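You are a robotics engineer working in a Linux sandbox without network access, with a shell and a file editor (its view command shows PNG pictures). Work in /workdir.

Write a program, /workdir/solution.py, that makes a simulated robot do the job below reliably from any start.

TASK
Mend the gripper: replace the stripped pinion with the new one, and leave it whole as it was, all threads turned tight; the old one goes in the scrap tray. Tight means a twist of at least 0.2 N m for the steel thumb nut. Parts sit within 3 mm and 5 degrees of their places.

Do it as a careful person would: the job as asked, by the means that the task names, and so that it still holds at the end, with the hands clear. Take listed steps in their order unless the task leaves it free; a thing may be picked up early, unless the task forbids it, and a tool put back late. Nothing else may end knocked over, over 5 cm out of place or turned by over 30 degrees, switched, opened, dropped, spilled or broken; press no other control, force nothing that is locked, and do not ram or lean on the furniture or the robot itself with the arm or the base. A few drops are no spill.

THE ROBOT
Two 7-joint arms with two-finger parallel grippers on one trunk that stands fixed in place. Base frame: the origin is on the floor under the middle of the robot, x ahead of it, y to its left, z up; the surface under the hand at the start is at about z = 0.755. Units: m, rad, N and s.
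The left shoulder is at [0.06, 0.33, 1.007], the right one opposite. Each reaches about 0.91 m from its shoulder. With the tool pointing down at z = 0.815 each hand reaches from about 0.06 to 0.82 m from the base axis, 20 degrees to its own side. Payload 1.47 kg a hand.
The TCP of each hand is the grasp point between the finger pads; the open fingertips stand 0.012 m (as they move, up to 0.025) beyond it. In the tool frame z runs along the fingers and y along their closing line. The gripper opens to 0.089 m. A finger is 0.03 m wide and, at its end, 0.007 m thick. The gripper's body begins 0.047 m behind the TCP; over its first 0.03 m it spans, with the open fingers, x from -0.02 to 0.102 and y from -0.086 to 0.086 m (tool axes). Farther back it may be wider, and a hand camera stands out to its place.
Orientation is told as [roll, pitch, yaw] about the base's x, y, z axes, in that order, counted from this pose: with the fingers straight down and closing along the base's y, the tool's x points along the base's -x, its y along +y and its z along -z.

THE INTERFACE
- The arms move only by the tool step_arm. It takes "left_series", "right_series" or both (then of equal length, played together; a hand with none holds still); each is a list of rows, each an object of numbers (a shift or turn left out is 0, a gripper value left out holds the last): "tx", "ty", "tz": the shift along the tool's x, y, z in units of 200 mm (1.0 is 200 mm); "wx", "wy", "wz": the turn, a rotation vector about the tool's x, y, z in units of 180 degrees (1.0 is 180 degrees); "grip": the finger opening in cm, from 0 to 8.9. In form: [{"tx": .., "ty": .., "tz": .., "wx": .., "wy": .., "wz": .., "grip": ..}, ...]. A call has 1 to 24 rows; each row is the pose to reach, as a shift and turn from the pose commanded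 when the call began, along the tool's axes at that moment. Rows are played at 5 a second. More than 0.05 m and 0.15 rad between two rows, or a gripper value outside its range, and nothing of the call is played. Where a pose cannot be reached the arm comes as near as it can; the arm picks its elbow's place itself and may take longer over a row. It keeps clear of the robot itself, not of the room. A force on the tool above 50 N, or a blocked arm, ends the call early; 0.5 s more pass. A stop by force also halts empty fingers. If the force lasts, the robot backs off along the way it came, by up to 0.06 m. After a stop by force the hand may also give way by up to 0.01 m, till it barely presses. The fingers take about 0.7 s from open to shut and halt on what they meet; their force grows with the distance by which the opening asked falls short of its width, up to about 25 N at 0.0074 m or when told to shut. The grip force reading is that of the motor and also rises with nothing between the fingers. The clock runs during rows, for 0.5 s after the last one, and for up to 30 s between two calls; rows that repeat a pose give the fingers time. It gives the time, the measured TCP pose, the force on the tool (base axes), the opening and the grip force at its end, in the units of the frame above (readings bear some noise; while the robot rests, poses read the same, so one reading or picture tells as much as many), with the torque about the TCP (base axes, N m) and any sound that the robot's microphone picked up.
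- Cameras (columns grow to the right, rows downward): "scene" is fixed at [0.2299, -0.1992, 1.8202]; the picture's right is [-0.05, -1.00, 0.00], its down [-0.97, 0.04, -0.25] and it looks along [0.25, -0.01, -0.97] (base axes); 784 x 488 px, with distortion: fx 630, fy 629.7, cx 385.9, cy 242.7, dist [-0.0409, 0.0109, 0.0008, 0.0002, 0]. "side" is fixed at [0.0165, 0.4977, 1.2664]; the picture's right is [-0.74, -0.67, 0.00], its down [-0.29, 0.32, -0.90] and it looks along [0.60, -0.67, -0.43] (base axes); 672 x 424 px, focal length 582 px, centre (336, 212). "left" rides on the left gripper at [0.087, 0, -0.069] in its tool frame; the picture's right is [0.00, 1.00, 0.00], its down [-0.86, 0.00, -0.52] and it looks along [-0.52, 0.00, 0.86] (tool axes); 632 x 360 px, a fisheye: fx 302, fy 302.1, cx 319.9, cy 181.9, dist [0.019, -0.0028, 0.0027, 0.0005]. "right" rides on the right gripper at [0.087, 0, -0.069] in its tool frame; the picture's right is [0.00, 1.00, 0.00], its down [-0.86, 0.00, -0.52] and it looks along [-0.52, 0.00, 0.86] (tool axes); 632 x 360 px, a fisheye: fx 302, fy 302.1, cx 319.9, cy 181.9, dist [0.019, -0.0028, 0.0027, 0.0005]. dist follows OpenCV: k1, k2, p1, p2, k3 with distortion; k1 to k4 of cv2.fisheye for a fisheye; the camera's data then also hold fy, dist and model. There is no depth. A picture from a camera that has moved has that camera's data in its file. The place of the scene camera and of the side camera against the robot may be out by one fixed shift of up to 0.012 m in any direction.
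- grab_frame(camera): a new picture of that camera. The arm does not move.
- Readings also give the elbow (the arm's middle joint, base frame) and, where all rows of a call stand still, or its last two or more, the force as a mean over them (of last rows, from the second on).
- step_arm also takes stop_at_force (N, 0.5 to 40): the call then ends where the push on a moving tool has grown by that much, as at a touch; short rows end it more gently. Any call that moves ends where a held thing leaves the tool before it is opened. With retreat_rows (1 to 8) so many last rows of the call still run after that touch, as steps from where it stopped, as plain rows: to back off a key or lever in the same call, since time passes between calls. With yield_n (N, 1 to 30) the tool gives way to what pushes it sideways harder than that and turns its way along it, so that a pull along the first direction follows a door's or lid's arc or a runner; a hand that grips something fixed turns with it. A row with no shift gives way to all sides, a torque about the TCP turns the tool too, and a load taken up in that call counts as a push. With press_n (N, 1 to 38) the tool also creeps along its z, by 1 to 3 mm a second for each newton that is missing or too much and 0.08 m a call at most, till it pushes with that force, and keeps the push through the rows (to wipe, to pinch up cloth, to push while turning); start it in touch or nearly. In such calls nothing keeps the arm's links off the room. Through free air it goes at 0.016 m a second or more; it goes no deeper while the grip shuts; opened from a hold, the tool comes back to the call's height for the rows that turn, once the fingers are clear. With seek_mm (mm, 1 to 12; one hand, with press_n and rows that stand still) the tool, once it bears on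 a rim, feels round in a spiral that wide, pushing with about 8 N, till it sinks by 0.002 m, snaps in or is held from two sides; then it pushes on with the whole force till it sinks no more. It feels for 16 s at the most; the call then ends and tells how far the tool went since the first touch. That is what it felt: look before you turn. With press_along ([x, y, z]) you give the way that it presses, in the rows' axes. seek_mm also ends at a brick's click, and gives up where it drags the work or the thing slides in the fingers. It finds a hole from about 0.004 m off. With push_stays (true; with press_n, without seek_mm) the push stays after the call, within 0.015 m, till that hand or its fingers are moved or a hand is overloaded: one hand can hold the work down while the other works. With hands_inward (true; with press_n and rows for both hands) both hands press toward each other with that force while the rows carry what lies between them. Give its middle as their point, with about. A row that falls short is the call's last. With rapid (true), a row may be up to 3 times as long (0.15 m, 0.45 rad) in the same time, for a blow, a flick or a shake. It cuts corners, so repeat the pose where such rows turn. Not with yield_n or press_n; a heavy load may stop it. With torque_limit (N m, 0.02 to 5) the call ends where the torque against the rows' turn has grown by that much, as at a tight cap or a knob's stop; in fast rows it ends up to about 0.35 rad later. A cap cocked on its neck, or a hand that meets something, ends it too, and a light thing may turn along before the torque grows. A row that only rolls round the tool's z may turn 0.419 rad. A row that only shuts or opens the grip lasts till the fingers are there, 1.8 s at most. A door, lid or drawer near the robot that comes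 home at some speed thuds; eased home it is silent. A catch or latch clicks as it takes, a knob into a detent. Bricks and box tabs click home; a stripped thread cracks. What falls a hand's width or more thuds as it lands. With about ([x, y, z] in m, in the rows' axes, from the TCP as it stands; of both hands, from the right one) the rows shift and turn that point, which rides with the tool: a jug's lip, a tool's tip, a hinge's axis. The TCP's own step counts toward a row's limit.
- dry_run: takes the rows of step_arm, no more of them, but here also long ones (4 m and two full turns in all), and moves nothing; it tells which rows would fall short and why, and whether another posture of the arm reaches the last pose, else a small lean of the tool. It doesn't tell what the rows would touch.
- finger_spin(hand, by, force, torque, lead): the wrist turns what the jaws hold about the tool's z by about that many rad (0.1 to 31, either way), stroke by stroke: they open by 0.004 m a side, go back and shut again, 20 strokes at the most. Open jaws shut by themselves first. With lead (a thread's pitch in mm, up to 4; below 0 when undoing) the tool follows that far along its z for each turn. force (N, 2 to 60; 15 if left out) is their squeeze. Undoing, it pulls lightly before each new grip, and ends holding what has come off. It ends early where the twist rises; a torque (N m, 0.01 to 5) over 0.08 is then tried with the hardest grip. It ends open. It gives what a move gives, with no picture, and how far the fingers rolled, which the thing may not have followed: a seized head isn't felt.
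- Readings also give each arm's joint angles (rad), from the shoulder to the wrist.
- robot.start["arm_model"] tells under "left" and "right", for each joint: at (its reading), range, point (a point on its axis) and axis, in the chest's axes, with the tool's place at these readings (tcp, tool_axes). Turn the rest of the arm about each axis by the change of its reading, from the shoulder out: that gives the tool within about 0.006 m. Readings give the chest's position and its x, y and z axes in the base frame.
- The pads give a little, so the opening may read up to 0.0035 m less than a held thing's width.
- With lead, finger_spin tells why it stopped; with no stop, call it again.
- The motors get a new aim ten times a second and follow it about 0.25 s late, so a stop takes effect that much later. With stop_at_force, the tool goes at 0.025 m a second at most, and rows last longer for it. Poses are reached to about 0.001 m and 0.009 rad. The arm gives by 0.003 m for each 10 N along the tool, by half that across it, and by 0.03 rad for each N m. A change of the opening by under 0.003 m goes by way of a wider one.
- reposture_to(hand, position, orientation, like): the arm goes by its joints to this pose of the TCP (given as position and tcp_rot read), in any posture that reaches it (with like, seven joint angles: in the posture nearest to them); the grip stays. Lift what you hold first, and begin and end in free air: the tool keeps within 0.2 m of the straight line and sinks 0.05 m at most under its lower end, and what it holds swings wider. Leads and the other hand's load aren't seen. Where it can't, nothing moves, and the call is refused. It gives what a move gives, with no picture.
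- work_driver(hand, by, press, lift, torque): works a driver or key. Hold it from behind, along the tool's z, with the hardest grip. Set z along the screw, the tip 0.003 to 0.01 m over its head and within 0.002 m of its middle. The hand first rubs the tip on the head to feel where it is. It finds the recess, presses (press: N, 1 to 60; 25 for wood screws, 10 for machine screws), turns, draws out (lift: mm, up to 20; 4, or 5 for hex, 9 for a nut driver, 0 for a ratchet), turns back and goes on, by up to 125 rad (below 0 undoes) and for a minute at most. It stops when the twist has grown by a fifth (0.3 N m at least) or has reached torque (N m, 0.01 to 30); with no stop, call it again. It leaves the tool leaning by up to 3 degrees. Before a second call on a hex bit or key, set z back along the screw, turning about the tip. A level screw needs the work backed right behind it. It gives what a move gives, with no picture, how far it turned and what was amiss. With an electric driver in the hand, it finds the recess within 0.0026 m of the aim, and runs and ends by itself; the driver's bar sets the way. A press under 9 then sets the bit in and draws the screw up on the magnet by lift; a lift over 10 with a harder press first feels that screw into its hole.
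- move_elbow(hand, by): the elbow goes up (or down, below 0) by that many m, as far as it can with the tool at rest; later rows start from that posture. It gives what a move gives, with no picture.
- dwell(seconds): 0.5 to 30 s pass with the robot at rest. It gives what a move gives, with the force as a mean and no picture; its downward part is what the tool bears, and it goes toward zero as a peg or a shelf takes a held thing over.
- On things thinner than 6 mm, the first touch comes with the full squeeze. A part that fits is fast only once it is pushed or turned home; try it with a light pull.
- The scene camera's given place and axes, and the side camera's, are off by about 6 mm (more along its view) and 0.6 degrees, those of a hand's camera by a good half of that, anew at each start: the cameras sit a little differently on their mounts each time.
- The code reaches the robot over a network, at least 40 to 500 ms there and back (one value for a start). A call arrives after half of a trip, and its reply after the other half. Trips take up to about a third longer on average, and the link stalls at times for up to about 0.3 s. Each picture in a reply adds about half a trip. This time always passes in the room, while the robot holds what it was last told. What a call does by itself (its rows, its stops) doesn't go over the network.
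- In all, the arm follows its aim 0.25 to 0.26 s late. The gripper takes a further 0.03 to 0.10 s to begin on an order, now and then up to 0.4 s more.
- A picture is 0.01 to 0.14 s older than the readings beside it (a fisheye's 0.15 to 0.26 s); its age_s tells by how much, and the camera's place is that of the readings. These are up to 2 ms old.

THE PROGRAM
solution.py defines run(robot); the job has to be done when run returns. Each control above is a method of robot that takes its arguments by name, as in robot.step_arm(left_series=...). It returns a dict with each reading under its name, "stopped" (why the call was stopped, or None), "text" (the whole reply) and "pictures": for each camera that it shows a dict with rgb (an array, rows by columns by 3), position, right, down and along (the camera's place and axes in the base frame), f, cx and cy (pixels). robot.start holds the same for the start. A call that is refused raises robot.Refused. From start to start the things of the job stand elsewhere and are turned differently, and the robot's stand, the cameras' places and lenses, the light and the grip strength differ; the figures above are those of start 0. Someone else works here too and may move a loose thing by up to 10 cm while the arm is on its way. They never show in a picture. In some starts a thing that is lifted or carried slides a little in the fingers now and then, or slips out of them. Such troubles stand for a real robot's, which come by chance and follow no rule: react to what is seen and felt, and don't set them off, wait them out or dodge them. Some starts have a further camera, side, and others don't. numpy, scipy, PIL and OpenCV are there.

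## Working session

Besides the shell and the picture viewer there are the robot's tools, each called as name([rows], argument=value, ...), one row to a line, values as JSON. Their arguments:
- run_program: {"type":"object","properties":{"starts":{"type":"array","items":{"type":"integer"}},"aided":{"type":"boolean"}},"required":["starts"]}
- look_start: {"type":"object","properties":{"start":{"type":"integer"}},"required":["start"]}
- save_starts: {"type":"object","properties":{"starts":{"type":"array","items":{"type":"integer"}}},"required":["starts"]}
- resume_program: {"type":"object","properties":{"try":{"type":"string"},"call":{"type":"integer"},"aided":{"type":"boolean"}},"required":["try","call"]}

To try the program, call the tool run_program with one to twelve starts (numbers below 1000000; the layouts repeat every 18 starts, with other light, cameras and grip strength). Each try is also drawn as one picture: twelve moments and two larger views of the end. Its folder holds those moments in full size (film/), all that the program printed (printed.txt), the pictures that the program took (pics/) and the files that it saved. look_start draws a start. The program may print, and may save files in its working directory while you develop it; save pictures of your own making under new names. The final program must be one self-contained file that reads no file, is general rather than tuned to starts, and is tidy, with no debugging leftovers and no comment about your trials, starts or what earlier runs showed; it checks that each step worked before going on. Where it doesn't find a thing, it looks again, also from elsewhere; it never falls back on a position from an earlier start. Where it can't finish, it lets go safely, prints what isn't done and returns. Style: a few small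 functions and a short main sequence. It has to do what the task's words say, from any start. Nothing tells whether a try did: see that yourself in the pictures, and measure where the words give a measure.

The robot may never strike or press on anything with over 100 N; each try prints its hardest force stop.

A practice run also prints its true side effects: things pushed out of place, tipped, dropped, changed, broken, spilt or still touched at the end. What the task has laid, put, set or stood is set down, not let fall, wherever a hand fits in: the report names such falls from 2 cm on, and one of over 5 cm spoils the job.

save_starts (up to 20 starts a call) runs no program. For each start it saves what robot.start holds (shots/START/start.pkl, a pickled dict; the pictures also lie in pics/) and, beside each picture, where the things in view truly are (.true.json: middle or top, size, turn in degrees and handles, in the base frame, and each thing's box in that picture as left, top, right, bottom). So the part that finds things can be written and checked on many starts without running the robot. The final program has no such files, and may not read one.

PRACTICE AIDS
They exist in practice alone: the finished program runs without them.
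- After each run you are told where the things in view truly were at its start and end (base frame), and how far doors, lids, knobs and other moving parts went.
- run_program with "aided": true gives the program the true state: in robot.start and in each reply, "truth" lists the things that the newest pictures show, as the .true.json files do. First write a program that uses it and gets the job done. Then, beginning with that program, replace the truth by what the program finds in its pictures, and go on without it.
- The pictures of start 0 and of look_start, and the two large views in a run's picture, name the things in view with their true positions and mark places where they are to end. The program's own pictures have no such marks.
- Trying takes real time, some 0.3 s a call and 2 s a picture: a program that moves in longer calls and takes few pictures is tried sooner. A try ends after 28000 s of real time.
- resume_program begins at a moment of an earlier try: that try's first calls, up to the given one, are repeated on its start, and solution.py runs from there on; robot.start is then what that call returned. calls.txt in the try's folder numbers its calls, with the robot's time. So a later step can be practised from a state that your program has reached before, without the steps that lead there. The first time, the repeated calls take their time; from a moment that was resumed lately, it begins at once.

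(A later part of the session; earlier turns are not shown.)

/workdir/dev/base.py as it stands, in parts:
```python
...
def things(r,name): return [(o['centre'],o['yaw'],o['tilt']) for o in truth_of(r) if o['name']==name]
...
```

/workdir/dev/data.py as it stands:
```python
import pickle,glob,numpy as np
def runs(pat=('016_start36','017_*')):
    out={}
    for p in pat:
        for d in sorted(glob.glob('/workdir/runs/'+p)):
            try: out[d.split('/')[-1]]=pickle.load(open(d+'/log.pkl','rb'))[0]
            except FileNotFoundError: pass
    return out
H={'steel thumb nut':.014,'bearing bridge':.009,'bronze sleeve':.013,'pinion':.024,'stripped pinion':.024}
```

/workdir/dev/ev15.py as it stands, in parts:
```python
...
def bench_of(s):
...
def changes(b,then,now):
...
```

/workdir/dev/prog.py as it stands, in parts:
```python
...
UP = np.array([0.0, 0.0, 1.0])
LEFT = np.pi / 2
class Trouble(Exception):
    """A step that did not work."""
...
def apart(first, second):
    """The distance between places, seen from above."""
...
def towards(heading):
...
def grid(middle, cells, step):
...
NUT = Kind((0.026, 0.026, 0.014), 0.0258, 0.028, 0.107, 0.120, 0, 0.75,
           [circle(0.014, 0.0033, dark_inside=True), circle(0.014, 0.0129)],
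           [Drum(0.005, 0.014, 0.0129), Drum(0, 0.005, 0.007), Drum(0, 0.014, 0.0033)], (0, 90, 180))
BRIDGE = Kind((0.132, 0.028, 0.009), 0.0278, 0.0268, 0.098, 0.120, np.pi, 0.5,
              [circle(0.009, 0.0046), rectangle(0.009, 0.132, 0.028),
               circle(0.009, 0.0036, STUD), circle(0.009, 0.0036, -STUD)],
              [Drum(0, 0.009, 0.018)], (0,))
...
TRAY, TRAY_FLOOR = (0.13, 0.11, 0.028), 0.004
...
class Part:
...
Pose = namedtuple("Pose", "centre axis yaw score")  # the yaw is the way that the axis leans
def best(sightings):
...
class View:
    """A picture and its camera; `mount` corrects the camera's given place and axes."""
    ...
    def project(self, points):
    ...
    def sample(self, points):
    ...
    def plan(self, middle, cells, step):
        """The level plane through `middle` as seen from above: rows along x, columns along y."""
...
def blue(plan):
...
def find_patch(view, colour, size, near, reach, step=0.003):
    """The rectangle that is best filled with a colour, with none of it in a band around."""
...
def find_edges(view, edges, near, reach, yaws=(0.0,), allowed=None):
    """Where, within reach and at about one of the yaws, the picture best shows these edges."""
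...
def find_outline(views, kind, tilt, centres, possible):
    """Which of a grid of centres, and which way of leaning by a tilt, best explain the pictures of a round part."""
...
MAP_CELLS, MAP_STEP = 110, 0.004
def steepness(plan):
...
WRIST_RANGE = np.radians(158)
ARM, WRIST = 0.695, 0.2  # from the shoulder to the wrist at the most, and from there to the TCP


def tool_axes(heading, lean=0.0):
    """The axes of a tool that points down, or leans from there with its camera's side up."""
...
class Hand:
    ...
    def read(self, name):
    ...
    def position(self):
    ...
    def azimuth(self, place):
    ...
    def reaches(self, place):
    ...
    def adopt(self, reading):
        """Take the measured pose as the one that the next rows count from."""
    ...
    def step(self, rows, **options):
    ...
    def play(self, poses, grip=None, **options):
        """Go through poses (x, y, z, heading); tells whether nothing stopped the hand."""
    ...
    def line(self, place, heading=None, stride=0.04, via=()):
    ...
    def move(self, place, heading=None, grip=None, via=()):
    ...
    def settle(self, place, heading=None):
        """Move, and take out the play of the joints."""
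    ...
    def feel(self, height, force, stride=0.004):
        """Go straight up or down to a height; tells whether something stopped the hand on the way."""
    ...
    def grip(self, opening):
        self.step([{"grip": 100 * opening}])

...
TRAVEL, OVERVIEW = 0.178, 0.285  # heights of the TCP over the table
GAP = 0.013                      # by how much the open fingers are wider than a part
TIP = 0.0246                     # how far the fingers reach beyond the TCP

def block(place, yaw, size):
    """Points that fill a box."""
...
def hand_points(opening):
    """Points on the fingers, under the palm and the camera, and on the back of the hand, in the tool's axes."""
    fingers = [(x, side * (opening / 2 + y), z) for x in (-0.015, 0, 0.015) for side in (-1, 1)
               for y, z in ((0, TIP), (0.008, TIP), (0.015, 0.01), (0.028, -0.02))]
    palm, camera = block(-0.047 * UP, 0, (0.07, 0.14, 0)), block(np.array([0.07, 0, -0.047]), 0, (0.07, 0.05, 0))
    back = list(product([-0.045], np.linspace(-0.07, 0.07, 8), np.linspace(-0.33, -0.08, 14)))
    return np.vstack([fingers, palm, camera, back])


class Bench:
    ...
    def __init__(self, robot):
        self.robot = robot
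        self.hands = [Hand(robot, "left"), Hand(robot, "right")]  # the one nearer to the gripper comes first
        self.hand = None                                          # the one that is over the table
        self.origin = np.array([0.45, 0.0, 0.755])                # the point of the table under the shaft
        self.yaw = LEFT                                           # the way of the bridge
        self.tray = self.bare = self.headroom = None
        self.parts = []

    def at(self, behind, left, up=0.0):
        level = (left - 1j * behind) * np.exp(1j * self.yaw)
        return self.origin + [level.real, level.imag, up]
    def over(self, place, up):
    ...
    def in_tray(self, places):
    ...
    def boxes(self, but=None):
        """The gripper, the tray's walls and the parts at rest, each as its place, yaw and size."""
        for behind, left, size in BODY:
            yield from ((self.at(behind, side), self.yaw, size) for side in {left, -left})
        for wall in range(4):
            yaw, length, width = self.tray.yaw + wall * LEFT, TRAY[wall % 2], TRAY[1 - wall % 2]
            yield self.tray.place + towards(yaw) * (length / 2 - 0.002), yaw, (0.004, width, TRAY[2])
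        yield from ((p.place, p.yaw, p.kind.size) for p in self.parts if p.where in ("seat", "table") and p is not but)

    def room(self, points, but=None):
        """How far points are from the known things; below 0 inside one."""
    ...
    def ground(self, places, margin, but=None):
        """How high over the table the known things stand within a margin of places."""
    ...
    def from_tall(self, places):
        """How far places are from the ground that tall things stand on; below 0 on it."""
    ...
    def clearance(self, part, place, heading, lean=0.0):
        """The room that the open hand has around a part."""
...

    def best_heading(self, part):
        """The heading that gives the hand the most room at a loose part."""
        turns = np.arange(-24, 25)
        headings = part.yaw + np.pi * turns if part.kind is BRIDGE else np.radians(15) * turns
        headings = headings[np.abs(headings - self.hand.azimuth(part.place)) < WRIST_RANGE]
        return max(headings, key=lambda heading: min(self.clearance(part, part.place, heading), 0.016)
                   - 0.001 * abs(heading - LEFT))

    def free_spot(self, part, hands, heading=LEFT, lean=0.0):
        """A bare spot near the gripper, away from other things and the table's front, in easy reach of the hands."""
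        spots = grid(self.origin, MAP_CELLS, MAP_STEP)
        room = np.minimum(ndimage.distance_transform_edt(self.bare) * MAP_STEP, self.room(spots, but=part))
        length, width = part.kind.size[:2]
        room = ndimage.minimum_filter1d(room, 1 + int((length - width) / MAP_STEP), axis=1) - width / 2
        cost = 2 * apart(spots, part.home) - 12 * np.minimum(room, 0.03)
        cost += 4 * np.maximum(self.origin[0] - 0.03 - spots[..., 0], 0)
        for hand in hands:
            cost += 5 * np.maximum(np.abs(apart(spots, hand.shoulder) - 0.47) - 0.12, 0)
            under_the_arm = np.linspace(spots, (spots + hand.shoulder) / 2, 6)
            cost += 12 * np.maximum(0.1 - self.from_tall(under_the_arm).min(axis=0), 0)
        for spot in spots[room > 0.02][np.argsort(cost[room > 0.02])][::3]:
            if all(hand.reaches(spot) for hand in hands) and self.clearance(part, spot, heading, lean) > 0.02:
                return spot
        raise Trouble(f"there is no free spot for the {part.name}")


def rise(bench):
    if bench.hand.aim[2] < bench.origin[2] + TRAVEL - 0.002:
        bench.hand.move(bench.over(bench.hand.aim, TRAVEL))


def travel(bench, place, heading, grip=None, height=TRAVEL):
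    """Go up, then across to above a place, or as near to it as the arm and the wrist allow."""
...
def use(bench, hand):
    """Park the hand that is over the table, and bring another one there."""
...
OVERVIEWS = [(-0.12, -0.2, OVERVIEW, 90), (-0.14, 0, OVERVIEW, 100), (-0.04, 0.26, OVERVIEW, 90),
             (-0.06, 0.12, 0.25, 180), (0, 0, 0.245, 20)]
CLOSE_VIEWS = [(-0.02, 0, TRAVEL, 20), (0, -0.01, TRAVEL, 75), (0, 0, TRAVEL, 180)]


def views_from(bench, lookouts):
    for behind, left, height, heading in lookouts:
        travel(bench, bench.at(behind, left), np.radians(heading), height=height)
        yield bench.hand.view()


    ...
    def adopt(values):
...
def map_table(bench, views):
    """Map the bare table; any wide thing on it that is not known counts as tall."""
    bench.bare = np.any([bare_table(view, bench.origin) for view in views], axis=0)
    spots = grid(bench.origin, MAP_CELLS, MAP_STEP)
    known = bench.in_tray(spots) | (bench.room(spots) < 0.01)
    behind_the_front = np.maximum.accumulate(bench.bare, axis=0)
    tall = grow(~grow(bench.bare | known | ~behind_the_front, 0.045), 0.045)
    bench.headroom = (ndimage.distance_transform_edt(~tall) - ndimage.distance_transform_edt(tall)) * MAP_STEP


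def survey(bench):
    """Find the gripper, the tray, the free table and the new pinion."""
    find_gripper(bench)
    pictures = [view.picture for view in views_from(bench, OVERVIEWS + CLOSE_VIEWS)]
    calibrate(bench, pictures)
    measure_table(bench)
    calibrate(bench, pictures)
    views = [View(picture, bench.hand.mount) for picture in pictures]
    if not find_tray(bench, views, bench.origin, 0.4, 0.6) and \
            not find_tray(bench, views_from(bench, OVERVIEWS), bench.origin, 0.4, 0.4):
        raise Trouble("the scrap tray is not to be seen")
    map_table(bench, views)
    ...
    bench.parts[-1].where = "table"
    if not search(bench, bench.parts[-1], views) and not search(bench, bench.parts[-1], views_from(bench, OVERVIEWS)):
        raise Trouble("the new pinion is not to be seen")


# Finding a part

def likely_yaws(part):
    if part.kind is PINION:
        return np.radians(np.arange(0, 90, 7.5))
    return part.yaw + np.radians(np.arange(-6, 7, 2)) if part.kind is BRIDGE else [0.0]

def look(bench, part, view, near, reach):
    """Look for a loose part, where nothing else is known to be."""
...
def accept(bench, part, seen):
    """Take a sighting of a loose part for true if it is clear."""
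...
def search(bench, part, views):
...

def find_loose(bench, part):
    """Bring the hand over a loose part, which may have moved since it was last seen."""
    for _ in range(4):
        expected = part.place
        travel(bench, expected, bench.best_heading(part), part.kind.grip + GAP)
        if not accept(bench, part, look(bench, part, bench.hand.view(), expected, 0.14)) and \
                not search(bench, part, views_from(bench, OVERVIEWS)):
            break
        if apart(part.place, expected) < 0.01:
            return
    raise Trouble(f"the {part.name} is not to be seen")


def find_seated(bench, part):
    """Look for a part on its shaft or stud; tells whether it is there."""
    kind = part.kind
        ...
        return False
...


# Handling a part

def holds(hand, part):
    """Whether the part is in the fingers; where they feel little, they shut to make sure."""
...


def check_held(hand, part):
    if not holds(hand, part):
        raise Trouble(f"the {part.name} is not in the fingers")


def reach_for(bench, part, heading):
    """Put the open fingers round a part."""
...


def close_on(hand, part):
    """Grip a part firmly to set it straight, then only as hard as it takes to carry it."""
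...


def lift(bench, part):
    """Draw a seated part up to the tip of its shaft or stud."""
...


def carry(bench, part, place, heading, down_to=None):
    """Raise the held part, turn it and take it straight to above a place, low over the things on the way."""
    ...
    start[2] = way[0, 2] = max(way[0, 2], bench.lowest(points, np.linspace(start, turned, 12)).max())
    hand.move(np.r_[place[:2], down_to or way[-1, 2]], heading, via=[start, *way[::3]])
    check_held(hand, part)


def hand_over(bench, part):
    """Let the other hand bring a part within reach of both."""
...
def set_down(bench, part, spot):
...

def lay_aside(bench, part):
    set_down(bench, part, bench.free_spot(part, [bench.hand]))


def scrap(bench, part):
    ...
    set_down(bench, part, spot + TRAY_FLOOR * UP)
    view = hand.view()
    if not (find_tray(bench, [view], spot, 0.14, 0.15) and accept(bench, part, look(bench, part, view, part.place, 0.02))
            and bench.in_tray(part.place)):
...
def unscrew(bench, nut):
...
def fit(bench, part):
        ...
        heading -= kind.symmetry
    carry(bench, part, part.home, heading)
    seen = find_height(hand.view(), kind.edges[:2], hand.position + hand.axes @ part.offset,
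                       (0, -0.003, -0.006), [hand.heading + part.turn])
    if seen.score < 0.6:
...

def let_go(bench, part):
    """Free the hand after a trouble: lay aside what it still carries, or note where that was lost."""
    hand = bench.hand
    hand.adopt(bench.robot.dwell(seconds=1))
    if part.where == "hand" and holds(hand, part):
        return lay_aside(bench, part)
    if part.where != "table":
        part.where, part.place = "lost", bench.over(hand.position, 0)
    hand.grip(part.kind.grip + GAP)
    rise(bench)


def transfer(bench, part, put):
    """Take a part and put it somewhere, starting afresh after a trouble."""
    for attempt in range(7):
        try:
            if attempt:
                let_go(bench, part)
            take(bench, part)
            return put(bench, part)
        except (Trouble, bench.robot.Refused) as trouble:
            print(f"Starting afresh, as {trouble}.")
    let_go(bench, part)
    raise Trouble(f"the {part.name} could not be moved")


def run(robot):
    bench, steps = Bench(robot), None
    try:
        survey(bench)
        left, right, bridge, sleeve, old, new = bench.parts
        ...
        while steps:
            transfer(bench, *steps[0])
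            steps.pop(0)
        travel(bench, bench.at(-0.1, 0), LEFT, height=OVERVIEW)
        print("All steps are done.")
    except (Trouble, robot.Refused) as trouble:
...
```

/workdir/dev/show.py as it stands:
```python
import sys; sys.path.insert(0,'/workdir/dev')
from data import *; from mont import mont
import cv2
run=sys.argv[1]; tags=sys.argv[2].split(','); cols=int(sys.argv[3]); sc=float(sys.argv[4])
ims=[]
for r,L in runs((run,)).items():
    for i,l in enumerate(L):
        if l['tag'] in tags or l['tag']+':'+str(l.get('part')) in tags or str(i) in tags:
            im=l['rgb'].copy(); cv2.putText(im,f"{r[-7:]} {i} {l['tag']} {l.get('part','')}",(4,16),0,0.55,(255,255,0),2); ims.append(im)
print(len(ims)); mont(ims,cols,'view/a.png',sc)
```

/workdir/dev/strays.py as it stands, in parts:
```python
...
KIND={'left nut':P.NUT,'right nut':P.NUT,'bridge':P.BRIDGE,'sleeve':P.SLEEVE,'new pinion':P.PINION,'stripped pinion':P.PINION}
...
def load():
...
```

```bash
cd /workdir; for d in runs/030_*; do echo $d; grep -E "SPOT|LEAN|TROUBLE|REFUSED" $d/notes.txt | cut -c14-220; done; python3 dev/show.py 030 lean 4 0.5
```

```text
runs/030_start0
 SPOT right [0.5808, -0.2596, 0.7549] [-0.04, -0.14, 0.0] az 8
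 LEAN right 60 59.8 True z 25.7 corner 25.3 [-0.01  0.   -0.01] [-0.419  0.717  0.222  1.841  0.965  1.166 -2.463] [ 0.2736 -0.4118  1.1964]
 LEAN right 70 70.1 True z 24.1 corner 22.5 [ 0.   -0.03  0.01] [-0.492  0.831  0.253  1.772  1.011  1.297 -2.525] [ 0.2835 -0.4369  1.1656]
 LEAN right 75 74.9 True z 32.1 corner 20.9 [-0.03  0.01  0.01] [-0.527  0.869  0.276  1.74   1.023  1.361 -2.539] [ 0.285  -0.4443  1.157 ]
 LEAN right 80 80.0 True z 40.0 corner 19.0 [0.   0.   0.02] [-0.564  0.911  0.298  1.71   1.033  1.429 -2.546] [ 0.2899 -0.4588  1.1464]
 LEAN right 85 84.7 True z 47.4 corner 17.2 [-0.02 -0.03 -0.05] [-0.592  0.955  0.319  1.682  1.045  1.485 -2.552] [ 0.2904 -0.4663  1.1344]
 SPOT left [0.6288, 0.2244, 0.7549] [0.008, 0.344, 0.0] az -11
 LEAN left 60 59.9 True z 25.7 corner 25.3 [-0.03 -0.02 -0.04] [-0.419  0.843  0.34   1.665  0.899  1.103 -2.337] [0.2988 0.4149 1.1652]
 LEAN left 70 70.3 True z 24.3 corner 22.4 [-0.01 -0.01  0.01] [-0.489  0.955  0.384  1.597  0.949  1.218 -2.407] [0.3023 0.4371 1.1359]
 LEAN left 75 75.1 True z 32.4 corner 20.8 [-0.01 -0.01  0.  ] [-0.524  0.991  0.41   1.573  0.963  1.278 -2.421] [0.3053 0.4474 1.1263]
 LEAN left 80 80.1 True z 40.3 corner 19.0 [ 0.02 -0.01  0.01] [-0.555  1.035  0.436  1.545  0.981  1.335 -2.433] [0.304  0.4566 1.1146]
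 LEAN left 85 84.8 True z 47.5 corner 17.2 [-0.02  0.02  0.02] [-0.581  1.08   0.459  1.515  0.995  1.389 -2.435] [0.3088 0.4657 1.1045]
runs/030_start10
 SPOT left [0.6403, 0.2899, 0.7551] [0.02, 0.26, 0.0] az -4
 LEAN left 60 60.1 True z 25.4 corner 25.3 [-0.02  0.01  0.02] [-0.658  0.965  0.532  1.546  0.634  1.134 -2.232] [0.2881 0.4736 1.1403]
 LEAN left 70 69.9 True z 23.4 corner 22.5 [-0.01  0.01  0.02] [-0.709  1.084  0.567  1.464  0.677  1.241 -2.283] [0.2917 0.4916 1.1069]
 LEAN left 75 74.9 True z 31.6 corner 20.9 [ 0.08 -0.01  0.  ] [-0.733  1.127  0.592  1.436  0.698  1.297 -2.292] [0.2898 0.498  1.0938]
 LEAN left 80 79.9 True z 39.7 corner 19.1 [-0.02  0.01 -0.02] [-0.754  1.178  0.616  1.396  0.717  1.356 -2.302] [0.2916 0.5043 1.0816]
 LEAN left 85 85.0 True z 47.7 corner 17.1 [-0.01  0.03  0.02] [-0.773  1.227  0.639  1.361  0.737  1.417 -2.3  ] [0.2904 0.5115 1.0645]
 SPOT right [0.5843, -0.1101, 0.7551] [-0.036, -0.14, 0.0] az 23
 LEAN right 60 60.0 True z 25.3 corner 25.3 [0.03 0.01 0.03] [-0.216  0.719  0.346  1.887  1.148  0.932 -2.428] [ 0.2899 -0.3611  1.1968]
 LEAN right 70 69.7 True z 23.1 corner 22.6 [-0.05  0.01 -0.02] [-0.29   0.813  0.375  1.848  1.21   1.051 -2.529] [ 0.2984 -0.3836  1.1749]
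 LEAN right 75 75.0 True z 31.9 corner 20.9 [-0.01  0.    0.02] [-0.332  0.85   0.394  1.831  1.223  1.124 -2.559] [ 0.3065 -0.3933  1.1642]
 LEAN right 80 79.6 True z 39.2 corner 19.2 [-0.02 -0.01 -0.04] [-0.363  0.885  0.412  1.812  1.237  1.185 -2.574] [ 0.3086 -0.4024  1.153 ]
 LEAN right 85 84.7 True z 47.0 corner 17.2 [-0.07  0.01 -0.02] [-0.396  0.929  0.431  1.791  1.248  1.251 -2.597] [ 0.3109 -0.4089  1.1446]
runs/030_start11
 SPOT right [0.4705, -0.3353, 0.755] [-0.1, -0.216, 0.0] az -1
 LEAN right 60 59.9 True z 25.6 corner 25.3 [-0.01 -0.01 -0.02] [-0.265  0.548 -0.202  2.117  1.011  1.374 -2.738] [ 0.2472 -0.3919  1.2262]
 LEAN right 70 70.1 True z 23.9 corner 22.5 [-0.09  0.01 -0.03] [-0.358  0.672 -0.164  2.03   1.037  1.532 -2.796] [ 0.267  -0.4148  1.2037]
 LEAN right 75 75.1 True z 32.0 corner 20.8 [-0.12  0.03  0.  ] [-0.408  0.71  -0.138  1.995  1.037  1.611 -2.805] [ 0.2708 -0.4265  1.1975]
 LEAN right 80 80.1 True z 40.2 corner 19.0 [0.01 0.04 0.  ] [-0.452  0.754 -0.108  1.951  1.042  1.686 -2.798] [ 0.2707 -0.4371  1.1873]
 LEAN right 85 84.8 True z 47.6 corner 17.2 [-0.06  0.   -0.02] [-0.492  0.789 -0.08   1.93   1.045  1.749 -2.806] [ 0.2749 -0.4485  1.1758]
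 SPOT left [0.6345, 0.1887, 0.755] [0.064, 0.308, 0.0] az -14
 LEAN left 60 59.9 True z 25.7 corner 25.3 [0.   0.01 0.01] [-0.377  0.852  0.377  1.665  0.918  1.042 -2.316] [0.3001 0.4088 1.1607]
 LEAN left 70 69.9 True z 23.7 corner 22.5 [ 0.02 -0.01 -0.02] [-0.449  0.958  0.421  1.609  0.972  1.148 -2.393] [0.3101 0.4275 1.1344]
 LEAN left 75 75.0 True z 32.1 corner 20.9 [ 0.06 -0.01  0.02] [-0.485  1.     0.447  1.58   0.988  1.211 -2.403] [0.3137 0.4376 1.1268]
 LEAN left 80 79.9 True z 40.0 corner 19.1 [0.05 0.01 0.01] [-0.515  1.04   0.473  1.557  1.005  1.265 -2.421] [0.3132 0.444  1.114 ]
 LEAN left 85 84.6 True z 47.1 corner 17.3 [ 0.05 -0.02  0.02] [-0.545  1.082  0.497  1.531  1.018  1.321 -2.433] [0.3126 0.4527 1.1061]
runs/030_start3
 SPOT left [0.6319, 0.2117, 0.7551] [0.112, 0.132, 0.0] az -12
 LEAN left 60 60.3 True z 25.4 corner 25.2 [ 0.03 -0.04 -0.02] [-0.518  0.888  0.503  1.674  0.792  1.019 -2.278] [0.2948 0.4348 1.1585]
 LEAN left 70 70.0 True z 23.7 corner 22.5 [ 0.02 -0.03 -0.02] [-0.579  0.998  0.539  1.609  0.838  1.121 -2.347] [0.3031 0.4553 1.128 ]
 LEAN left 75 74.8 True z 31.7 corner 20.9 [-0.01  0.   -0.02] [-0.614  1.037  0.564  1.588  0.857  1.176 -2.372] [0.3008 0.4675 1.1181]
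 LEAN left 80 79.8 True z 39.6 corner 19.1 [ 0.08 -0.03  0.04] [-0.641  1.084  0.585  1.557  0.873  1.236 -2.375] [0.3027 0.4732 1.1051]
 LEAN left 85 85.1 True z 47.8 corner 17.1 [0.08 0.01 0.02] [-0.665  1.136  0.609  1.525  0.888  1.295 -2.389] [0.3011 0.4838 1.0924]
 SPOT right [0.4519, -0.1283, 0.7551] [-0.068, -0.208, 0.0] az 27
 LEAN right 60 60.0 True z 25.5 corner 25.3 [ 0.   -0.02  0.03] [ 0.18   0.412 -0.124  2.363  1.445  1.108 -2.721] [ 0.2205 -0.3069  1.256 ]
 LEAN right 70 70.4 True z 24.4 corner 22.4 [ 0.02 -0.02  0.03] [ 0.093  0.527 -0.113  2.318  1.478  1.302 -2.827] [ 0.2513 -0.3166  1.2333]
 LEAN right 75 74.7 True z 31.5 corner 21.0 [-0.22 -0.02 -0.11] [ 0.052  0.557 -0.101  2.302  1.478  1.375 -2.848] [ 0.2563 -0.3269  1.2283]
 LEAN right 80 79.9 True z 39.8 corner 19.1 [-0.2   0.03 -0.05] [ 0.007  0.597 -0.086  2.279  1.475  1.464 -2.875] [ 0.2659 -0.3331  1.2208]
 LEAN right 85 84.7 True z 47.3 corner 17.2 [-0.13 -0.04 -0.05] [-0.033  0.635 -0.068  2.262  1.477  1.541 -2.899] [ 0.2795 -0.342   1.2132]
0
Traceback (most recent call last):
  File "/workdir/dev/show.py", line 10, in <module>
    print(len(ims)); mont(ims,cols,'view/a.png',sc)
                     ~~~~^^^^^^^^^^^^^^^^^^^^^^^^^^
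  File "/workdir/dev/mont.py", line 4, in mont
    h=max(i.shape[0] for i in ims); w=max(i.shape[1] for i in ims)
ValueError: max() iterable argument is empty
```

View /workdir/view/a.png

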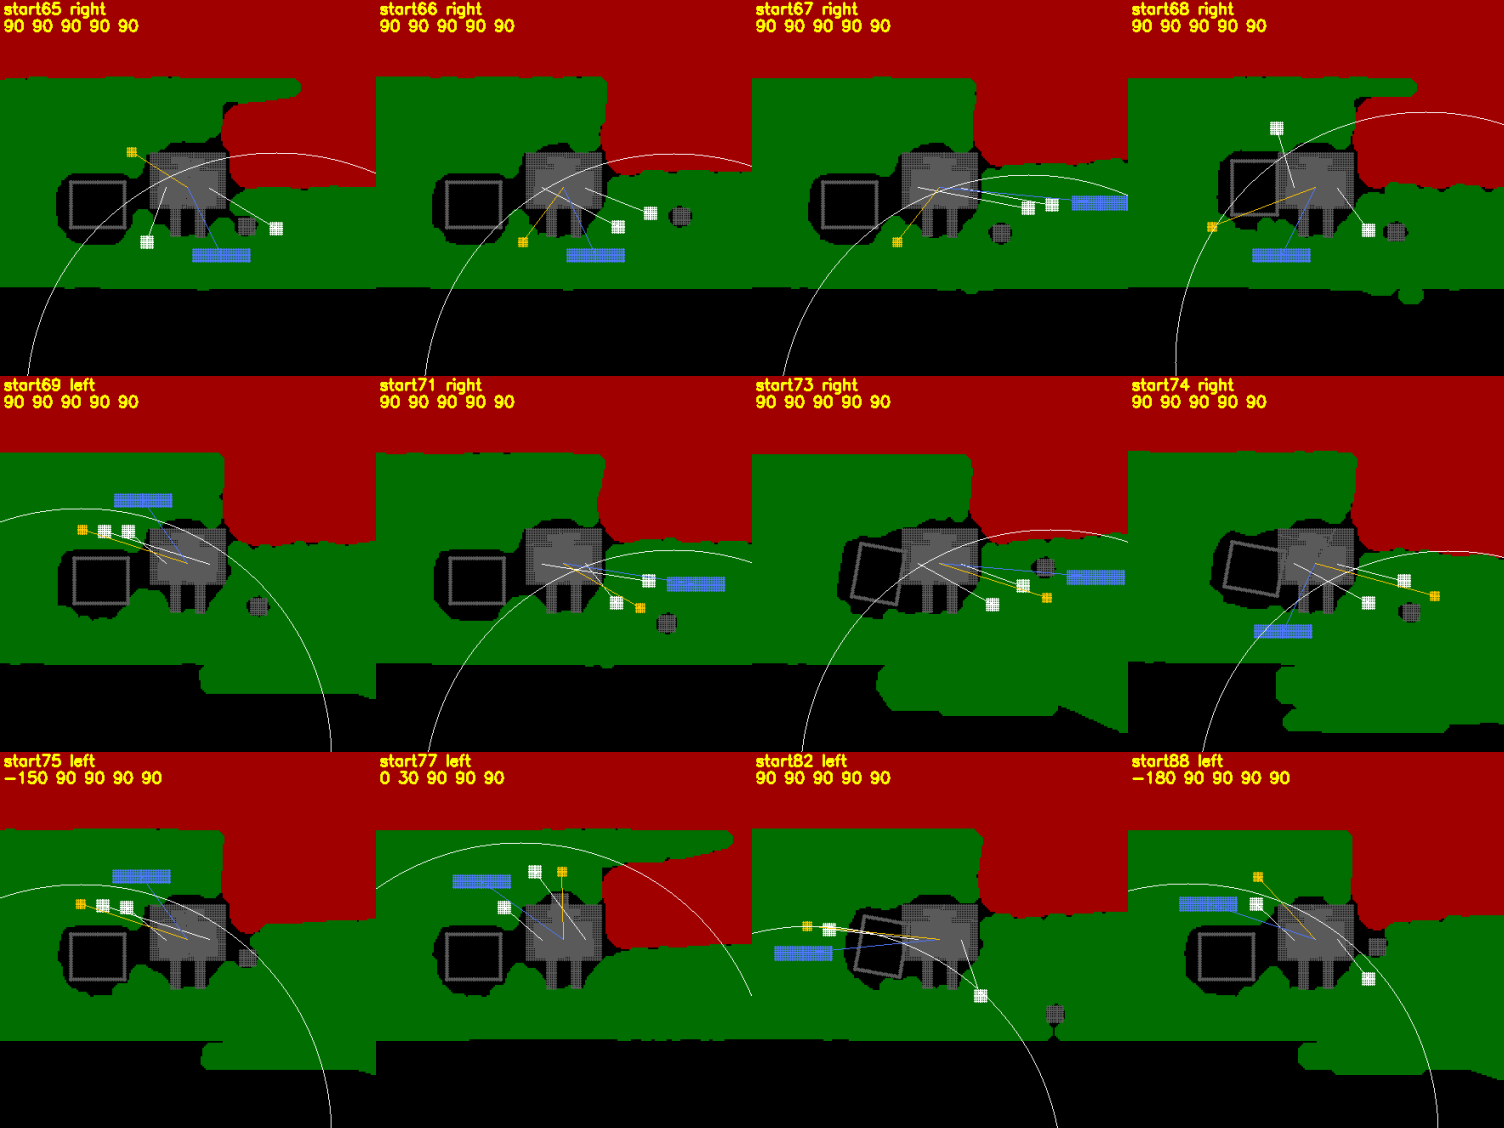

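```bash
cd /workdir
python3 - <<'E'
p='/workdir/dev/prog.py'; s=open(p).read()
def rep(a,b,n=1):
    global s
    assert s.count(a)==n,(a,s.count(a))
    s=s.replace(a,b)
def cut(a,b,new=''):
    global s
    i=s.index(a); j=s.index(b,i); s=s[:i]+new+s[j:]
rep('product([-0.045], np','product([-0.055], np')
rep('''        self.parts = []

''','''        self.parts = []
        self.earlier = []                                         # maps of the edges that belong here

''')
rep('''"""The gripper, the tray's walls and the parts at rest, each as its place, yaw and size."""''','''"""The gripper, the tray's floor and walls, and the parts at rest, each as its place, yaw and size."""''')
rep('''        for wall in range(4):''','''        yield self.tray.place, self.tray.yaw, (*TRAY[:2], TRAY_FLOOR)
        for wall in range(4):''')
rep('''    known = bench.in_tray(spots) | (bench.room(spots) < 0.01)
''','''    known = bench.room(spots) < 0.01
''')
rep('''            under_the_arm = np.linspace(spots, (spots + hand.shoulder) / 2, 6)
            cost += 12 * np.maximum(0.1 - self.from_tall(under_the_arm).min(axis=0), 0)
''','''        for end in (part.home, part.place, *((spots + hand.shoulder) / 2 for hand in hands)):
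            cost += 12 * np.maximum(0.1 - self.from_tall(np.linspace(spots, end, 8)).min(axis=0), 0)
''')
rep('''    def best_heading(self, part):''','''    def handy(self, part):
        """Whether a loose part lies within reach of the working hand, and against nothing."""
        return self.hands[0].reaches(part.place) and self.room(block(part.place, part.yaw, part.kind.size), but=part).min() > 0.002

    def best_heading(self, part):''')
rep('''        bench.hand.move(bench.over(bench.hand.aim, TRAVEL))
''','''        bench.hand.move(bench.over(bench.hand.aim, TRAVEL))
    bench.hand.tilt(0.0)
''')
rep('''CLOSE_VIEWS = [(-0.02, 0, TRAVEL, 20), (0, -0.01, TRAVEL, 75), (0, 0, TRAVEL, 180)]
''','''ALL_VIEWS = [*OVERVIEWS, (-0.02, 0, TRAVEL, 20), (0, -0.01, TRAVEL, 75), (0, 0, TRAVEL, 180)]
''')
rep('''np.radians(heading), height=height)
        yield''','''np.radians(heading), opening, height)
        yield''')
rep('''def views_from(bench, lookouts):''','''def views_from(bench, lookouts, opening=None):''')
rep('''views_from(bench, OVERVIEWS + CLOSE_VIEWS)]''','''views_from(bench, ALL_VIEWS, WIDE)]''')
rep('''TIP = 0.0246 ''','''WIDE = 0.088                     # the opening of the fingers for a look round
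TIP = 0.0246 ''')
rep('''        raise Trouble("the new pinion is not to be seen")
''','''        raise Trouble("the new pinion is not to be seen")
    bench.earlier.append(edge_maps(bench, views))
''')
rep('''def survey(bench):''','''def edge_maps(bench, views):
    """What each view shows of edges just over the table and the gripper, without the known loose parts."""
    spots, maps = grid(bench.origin, 2 * MAP_CELLS, MAP_STEP / 2), []
    spots = spots + (bench.ground(spots, 0.004) + 0.009)[..., None] * UP
    for view in views:
        view = View(view.picture, bench.hand.mount)
        for part in (part for part in bench.parts if part.where == "table"):
            shape = cv2.convexHull(view.project(block(part.place, part.yaw, part.kind.size)).astype(np.int32))
            cv2.fillConvexPoly(view.colours, shape, (np.nan,) * 3)
        maps.append(np.nan_to_num(steepness(view.sample(spots))))
    return np.array(maps)


def survey(bench):''')

# ---- finding
cut('def find_loose(bench, part):','def find_seated','''def find_loose(bench, part):
    """Bring the hand over a loose part, which may have moved since it was last seen; tells whether it was found."""
    for _ in range(4):
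        expected = part.place
        travel(bench, expected, bench.best_heading(part), part.kind.grip + GAP)
        if not accept(bench, part, look(bench, part, bench.hand.view(), expected, 0.14)) and \\
                not search(bench, part, views_from(bench, OVERVIEWS)):
            break
        if apart(part.place, expected) < 0.01:
            return True
    part.where = "lost"
    return False


''')
rep('''# Handling a part

''','''def changes(bench):
    """The places that show edges where there were none before, the clearest first."""
    earlier = ndimage.maximum_filter(np.max(bench.earlier, axis=0), (1, 3, 3))
    fresh = np.clip((edge_maps(bench, views_from(bench, ALL_VIEWS, WIDE)) - 1.3 * earlier - 0.015) / 0.04, 0, 1)
    spots = grid(bench.origin, 2 * MAP_CELLS, MAP_STEP / 2)
    scores = np.sort(ndimage.gaussian_filter(fresh, (0, 4, 4)), axis=0)[-4:].mean(axis=0) * (bench.from_tall(spots) > -0.04)
    peaks = (scores == ndimage.maximum_filter(scores, 21)) & (scores > max(0.1, 0.5 * scores.max()))
    return spots[peaks][np.argsort(-scores[peaks])]


def views_round(bench, part, near):
    """Views of a place from three sides, as close as the tall things allow."""
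    spots = sorted(grid(bench.over(near, TRAVEL - part.kind.hold), 10, 0.02).reshape(-1, 3), key=lambda spot: apart(spot, near))
    for heading in np.radians([20, 90, 170]):
        travel(bench, next((spot for spot in spots if bench.clearance(part, spot, heading) > 0.02), bench.origin), heading, WIDE)
        yield bench.hand.view()


def bridge_pose(views, near):
    """The bridge's pose, at the height where the views agree on its blue."""
    trials = [[find_patch(view, blue, BRIDGE.size, near + height * UP, 0.08) for view in views] for height in np.arange(-0.004, 0.13, 0.004)]
    trial = min(trials, key=lambda trial: np.std([seen.place for seen in trial], axis=0).sum() - 0.01 * best(trial).score)
    return Pose(np.mean([seen.place for seen in trial], axis=0) + BRIDGE.size[2] / 2 * UP, UP, *best(trial)[1:])


def find_pose(bench, part, near):
    """The pose of a part that rests about a place, on the table or on the known things."""
    kind, views, poses = part.kind, list(views_round(bench, part, near)), [Pose(near, UP, 0, 0)]
    if kind is BRIDGE:
        return bridge_pose(views, bench.over(near, 0))
    places = grid(bench.over(near, 0), 52, 0.001)
    under, beside = (bench.ground(places, margin, but=part) for margin in (-0.002, kind.size[0] / 2))
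    for degrees, lift in product((0, 20, 40, 65, 90, 120, 150, 180), np.arange(0, beside.max() + 0.002, 0.004)):
        tilt = np.radians(degrees)
        height = lift + max(drum.radius * np.sin(tilt) + (kind.size[2] / 2 - end) * np.cos(tilt) for drum in kind.drums for end in drum[:2])
        possible = (apart(places, near) < 0.026) & (height > under + 0.004) & (lift < beside + 0.002)
        possible &= (beside > 0) | (degrees in kind.rests)
        if degrees <= max(kind.rests) and possible.any():
            poses.append(find_outline(views, kind, tilt, places + height * UP, possible))
    return best(poses)


def find_stray(bench, part):
    """The pose of a part that has fallen or was tipped: where it should be, or else where something has changed."""
    poses = [find_pose(bench, part, part.place)] if part.where == "astray" else []
    if not poses or poses[0].score < FAINT:
        for near in changes(bench)[:4]:
            travel(bench, bench.origin, LEFT)
            poses.append(find_pose(bench, part, near))
            if poses[-1].score > 0.5:
                break
    if not poses or best(poses).score < FAINT:
        raise Trouble(f"the {part.name} is not to be seen")
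    part.where, part.place = "astray", bench.over(best(poses).centre, 0)
    return best(poses)


# Handling a part

''')
rep('''# Finding a part

''','''# Finding a part

FAINT = 0.2  # the least score of a pose that is believed


''')

# ---- handling
cut('def holds(hand, part):','def reach_for','''def holds(hand):
    """Whether something is in the closed fingers; where they feel little, they shut to make sure."""
    if hand.read("gripper_force") < 1.5:
        hand.grip(0)
    return hand.read("gripper_width") > 0.005


def check_held(hand, part):
    if not holds(hand) or abs(hand.read("gripper_width") - part.kind.grip) > 0.0022:
        raise Trouble(f"the {part.name} is not held as it should be")


''')
cut('def close_on(hand, part):','def lift','''def close_on(hand):
    """Grip firmly to set a part straight, then only as hard as it takes to carry it."""
    hand.grip(0)
    hand.grip(max(hand.read("gripper_width") - 0.0015, 0))


''')
cut('def lift(bench, part):','def carry','''def lift(bench, part, height):
    """Draw a part up by feel."""
    if bench.hand.feel(height, force=9):
        raise Trouble(f"the {part.name} did not come up with the hand")


''')
rep('''via=[start, *way[::3]])
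    check_held(hand, part)
''','''via=[start, *way[::3]])
''')
cut('def hand_over(bench, part):','def lay_aside','''def set_down(bench, part, spot, heading=LEFT, lean=0.0):
    """Lower the held part onto a spot by feel and let it go; a lean of the hand tips it over."""
    hand, level = bench.hand, spot[2] + part.offset[2]
    carry(bench, part, spot, heading, down_to=level + 0.015)
    bench.bare &= apart(grid(bench.origin, MAP_CELLS, MAP_STEP), spot) > 0.01
    hand.tilt(lean)
    if not (hand.feel(spot[2] + 0.015, force=3, stride=0.003) and holds(hand)) or hand.position[2] > level + 0.008:
        raise Trouble(f"the {part.name} did not come to stand")
    width = hand.read("gripper_width")
    hand.grip(width + GAP)
    part.where, part.place, part.yaw = "astray", spot + 0.013 * np.sin(lean) * towards(heading), heading
    if part.kind is BRIDGE and width < 0.015:
        hand.move(bench.over(hand.aim, TIP + 0.022))
        hand.play(hand.line(hand.aim + 0.02 * towards(heading + LEFT), stride=0.004), stop_at_force=5)
    rise(bench)


def plan_grasp(bench, part, pose, lean):
    """Where, with which heading and how wide to put the fingers round a part in any pose, best across its tilt."""
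    kind, plans = part.kind, []
    drum = kind.drums[0] if pose.axis[2] > 0.85 else max(kind.drums, key=lambda drum: drum.radius)
    middle = pose.centre + pose.axis * (drum.low + drum.high - kind.size[2]) / 2
    headings = pose.yaw + np.radians(np.arange(-720, 361, 180 if kind is BRIDGE else 15))
    for heading, shift in product(headings[np.abs(headings - bench.hand.azimuth(middle)) < WRIST_RANGE], (0.002, 0.011, -0.009)):
        axes = tool_axes(heading, lean)
        askew = abs(pose.axis @ axes[:, 1])
        opening = 2 * drum.radius * np.sqrt(1 - askew ** 2) + kind.size[2] * askew + GAP
        place = middle + axes @ [shift, 0, 0.005 - TIP]
        points = place + hand_points(opening) @ axes.T
        raised = max(np.max(bench.origin[2] + bench.ground(points, 0.002, but=part) + 0.001 - points[:, 2]), 0)
        cost = raised + 0.1 * abs(shift) + max(-0.02 - bench.from_tall(points).min(), 0) + 0.0002 * abs(heading - LEFT)
        plans.append((cost + 0.004 * askew - 0.002 * pose.axis @ towards(heading), place + raised * UP, heading, opening))
    cost, *plan = min(plans, key=lambda plan: plan[0])
    if cost > 0.02:
        raise Trouble(f"there is no room for the fingers at the {part.name}")
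    return plan


def move_stray(bench, part, pose):
    """Take a part as it lies and set it down on a free spot, tipped towards upright."""
    hands = [hand for hand in bench.hands if hand.reaches(pose.centre + 0.02 * UP)]
    if not hands:
        raise Trouble(f"the {part.name} is out of reach")
    use(bench, hands[0])
    hand, lean = bench.hand, np.radians(-10) * (pose.axis[2] < -0.9)
    place, heading, opening = plan_grasp(bench, part, pose, lean)
    travel(bench, place, heading, opening)
    hand.tilt(lean)
    if not hand.feel(place[2] + 0.03, force=5):
        hand.settle(place + 0.03 * UP)
        hand.feel(place[2], force=4, stride=0.003)
    close_on(hand)
    if not holds(hand):
        raise Trouble(f"the fingers missed the {part.name}")
    lift(bench, part, hand.position[2] + 0.02)
    part.where, part.offset, part.turn = "hand", (TIP + 0.6 * part.kind.size[0]) * UP, 0.0
    hand.tilt(0.0)
    tilt = np.arctan2(pose.axis @ towards(heading) + 0.01, pose.axis[2])
    heading, lean = -hand.sign * LEFT, np.clip(lean + tilt, 0, np.radians(68))
    set_down(bench, part, bench.free_spot(part, {hand, bench.hands[0]}, heading, lean), heading, lean)


def recover(bench, part):
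    """Move and tip a part until it stands upright, free and within reach."""
    for _ in range(5):
        use(bench, bench.hands[0])
        pose = find_stray(bench, part)
        travel(bench, pose.centre, LEFT)
        if pose.axis[2] > 0.99 and pose.centre[2] < bench.origin[2] + part.kind.size[2] and \\
                accept(bench, part, look(bench, part, bench.hand.view(), part.place, 0.012)) and bench.handy(part):
            part.where = "table"
            return
        move_stray(bench, part, pose)
    raise Trouble(f"the {part.name} does not stay upright")


def approach_loose(bench, part):
    """Find a loose part and look at it closely; gives the heading to take it with."""
    if part.where == "table" and find_loose(bench, part) and not bench.handy(part):
        part.where = "astray"
    if part.where != "table":
        recover(bench, part)
    heading = bench.best_heading(part)
    travel(bench, part.place, heading, part.kind.grip + GAP)
    bench.hand.move(part.place + (part.kind.hold + 0.045) * UP)
    if not accept(bench, part, look(bench, part, bench.hand.view(), part.place, 0.01)):
        raise Trouble(f"the {part.name} is no longer there")
    return heading


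def take(bench, part):
    """Take a part from its seat, or else from wherever it lies, and see how it sits in the fingers."""
    use(bench, bench.hands[0])
    hand, kind = bench.hand, part.kind
    if part.where in ("seat", "lost"):
        find_seated(bench, part)
    reach_for(bench, part, bench.yaw if part.where == "seat" else approach_loose(bench, part))
    if part.where == "seat" and kind is NUT:
        unscrew(bench, part)
    close_on(hand)
    check_held(hand, part)
    seen = find_edges(hand.view(), kind.edges[:2], part.place, 0.005, [part.yaw])
    part.offset = hand.axes.T @ ((seen.place if seen.score > 0.5 else part.place) - hand.position)
    part.turn = part.yaw - hand.heading
    if part.where == "seat":
        lift(bench, part, bench.origin[2] + kind.entry + kind.hold - 0.002)
    part.where = "hand"


''')
rep('''    set_down(bench, part, bench.free_spot(part, [bench.hand]))
''','''    set_down(bench, part, bench.free_spot(part, [bench.hand]))
    part.where = "table"
''')
rep('''    view = hand.view()
    if not (find_tray''','''    view, part.where = hand.view(), "table"
    if not (find_tray''')
rep('''not holds(hand, part):
            break''','''not holds(hand):
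            break''')
rep('''    carry(bench, part, part.home, heading)
''','''    carry(bench, part, part.home, heading)
    check_held(hand, part)
''')
cut('def let_go(bench, part):','def run(robot)','''def let_go(bench, part):
    """Free the hand after a trouble: set down what it still carries, or note that this was lost."""
    hand = bench.hand
    hand.adopt(bench.robot.dwell(seconds=1))
    if part.where == "hand" and holds(hand):
        hand.tilt(0.0)
        return set_down(bench, part, bench.free_spot(part, [hand]))
    if part.where in ("hand", "seat"):
        part.where = "lost"
    hand.grip(max(part.kind.grip + GAP, hand.read("gripper_width") + 0.006 * (hand.read("gripper_force") > 1.5)))
    rise(bench)


def transfer(bench, part, put):
    """Take a part and put it somewhere, starting afresh after a trouble, and with a closer look after the second."""
    for attempt in range(8):
        try:
            if attempt:
                let_go(bench, part)
            if attempt > 1 and part.where == "table":
                part.where = "astray"
            take(bench, part)
            return put(bench, part)
        except (Trouble, bench.robot.Refused) as trouble:
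            print(f"Starting afresh, as {trouble}.")
    let_go(bench, part)
    raise Trouble(f"the {part.name} could not be moved")


''')
rep('''            transfer(bench, *steps[0])
            steps.pop(0)
''','''            transfer(bench, *steps[0])
            if steps.pop(0) == (bridge, lay_aside):
                bench.earlier.append(edge_maps(bench, views_from(bench, ALL_VIEWS, WIDE)))
''')
open(p,'w').write(s)
E
python3 -c "
import sys; sys.path.insert(0,'dev'); import prog"; python3 -m pyflakes dev/prog.py 2>&1 | head; wc -l dev/prog.py
```

```text
python3.13: No module named pyflakes
1141 dev/prog.py
```

```bash
cd /workdir; python3 - <<'E'
p='/workdir/dev/prog.py'; s=open(p).read()
def rep(a,b,n=1):
    global s
    assert s.count(a)==n,(a,s.count(a))
    s=s.replace(a,b)
rep('''        travel(bench, pose.centre, LEFT)
        if pose.axis[2] > 0.99 and pose.centre[2] < bench.origin[2] + part.kind.size[2] and \\
                accept(bench, part, look(bench, part, bench.hand.view(), part.place, 0.012)) and bench.handy(part):
            part.where = "table"
            return
''','''        if pose.axis[2] > 0.99:
            view = next(views_round(bench, part, part.place))
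            if accept(bench, part, look(bench, part, view, part.place, 0.012)) and bench.handy(part):
                part.where = "table"
                return
''')
rep('''self.step([{"grip": 100 * opening}])''','''self.step([{"grip": 100 * min(opening, WIDE)}])''')
rep('''WIDE = 0.088                     # the opening of the fingers for a look round
TIP = 0.0246                     # how far the fingers reach beyond the TCP
''','')
rep('''ARM, WRIST = 0.695, 0.2  # from the shoulder to the wrist at the most, and from there to the TCP
''','''ARM, WRIST = 0.695, 0.2    # from the shoulder to the wrist at the most, and from there to the TCP
TIP, WIDE = 0.0246, 0.088  # how far the fingers reach beyond the TCP, and their widest opening
''')
open(p,'w').write(s)
E
cat > dev/ev16.py <<'E'
import sys,time; sys.path.insert(0,'/workdir/dev')
import strays as T, numpy as np, prog as P, pickle, cv2
from ev15 import bench_of
from multiprocessing import Pool
cv2.setNumThreads(1)
S=T.load()
def one(k):
    s=S[k]; kind=T.KIND[s['name']]; b=bench_of(s)
    b.parts=[p for p in b.parts if P.apart(p.place,s['centre'])>0.004]
    rng=np.random.default_rng(k); near=s['centre']+0.012*P.towards(rng.uniform(0,7)); near[2]=b.origin[2]
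    P.views_round=lambda *a:[T.view(s,l) for l in s['close']]
    part=P.Part(s['name'],kind,b.origin,near,0,'astray'); t=time.process_time()
    r=P.find_pose(b,part,near); t=time.process_time()-t
    tilt=np.degrees(np.arccos(r.axis[2])); e=1000*(r.centre-s['centre']); dt=abs(tilt-s['tilt'])
    if kind is P.SLEEVE: dt=min(dt,abs(180-tilt-s['tilt']))
    bad=(dt>22 and kind is not P.BRIDGE) or np.hypot(*e[:2])>3 or abs(e[2])>5
    g=P.find_pose(b,part,near+0.06*P.towards(rng.uniform(0,7))) if kind is not P.BRIDGE and len(sys.argv)>1 and k%2 else r._replace(score=0)
    return f"{k:2d} {s['name'][-8:]:8s} true {s['tilt']:3d} z {s['centre'][2]:.3f} got {tilt:3.0f} yaw {np.degrees(r.yaw):4.0f} err {np.round(e).astype(int).tolist()} s {r.score:.2f} t {t:.0f} {'BAD' if bad else ''} "+(f"ghost {g.score:.2f} room {1000*b.room(b.over(g.centre,0.001)):.0f}" if g.score else '')
with Pool(2) as p:
    for l in p.imap(one,range(len(S))): print(l,flush=True)
E
timeout 570 python3 dev/ev16.py g
```

```text
 0 left nut true   0 z 0.875 got  20 yaw  144 err [1, -1, 5] s 0.66 t 116  
 1 ight nut true   0 z 0.875 got  20 yaw   72 err [0, -1, 5] s 0.65 t 197  ghost 0.38 room -7
 2 left nut true  90 z 0.875 got  90 yaw  228 err [-1, 0, 1] s 0.61 t 189  
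 3 sleeve   true  90 z 0.763 got  90 yaw   48 err [0, -1, 0] s 0.74 t 8  ghost 0.30 room 6
 4 d pinion true   4 z 0.775 got   0 yaw    0 err [-1, -1, -4] s 0.25 t 193  
```

```bash
cd /workdir; cat > /tmp/prof.py <<'E'
import sys,time; sys.path.insert(0,'/workdir/dev')
import strays as T, numpy as np, prog as P, cv2, cProfile, pstats
from ev15 import bench_of
cv2.setNumThreads(1)
S=T.load(); s=S[3]; kind=T.KIND[s['name']]; b=bench_of(s)
near=b.over(s['centre'],0); P.views_round=lambda *a:[T.view(s,l) for l in s['close']]
part=P.Part(s['name'],kind,b.origin,near,0,'astray')
cProfile.run('P.find_pose(b,part,near)','/tmp/p'); pstats.Stats('/tmp/p').sort_stats('cumtime').print_stats(14)
E
python3 /tmp/prof.py | tail -22 | cut -c1-140; env | grep -i thread
```

```text
         355821 function calls (354255 primitive calls) in 3.321 seconds

   Ordered by: cumulative time
   List reduced from 177 to 14 due to restriction <14>

   ncalls  tottime  percall  cumtime  percall filename:lineno(function)
        1    0.000    0.000    3.322    3.322 {built-in method builtins.exec}
        1    0.001    0.001    3.322    3.322 <string>:1(<module>)
        1    0.005    0.005    3.321    3.321 /workdir/dev/prog.py:799(find_pose)
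       15    0.074    0.005    3.283    0.219 /workdir/dev/prog.py:263(find_outline)
      522    0.009    0.000    2.087    0.004 {built-in method builtins.sum}
     1044    0.011    0.000    2.058    0.002 /workdir/dev/prog.py:271(<genexpr>)
      783    0.158    0.000    2.048    0.003 /workdir/dev/prog.py:201(agreement)
     1566    0.010    0.000    1.875    0.001 /workdir/dev/prog.py:170(correlate)
     1566    1.841    0.001    1.841    0.001 {filter2D}
      783    0.297    0.000    0.948    0.001 /workdir/dev/prog.py:244(outline)
     1605    0.050    0.000    0.139    0.000 /workdir/dev/prog.py:28(apart)
     6789    0.118    0.000    0.118    0.000 {method 'reduce' of 'numpy.ufunc' objects}
       45    0.001    0.000    0.118    0.003 /workdir/dev/prog.py:154(sample)
```

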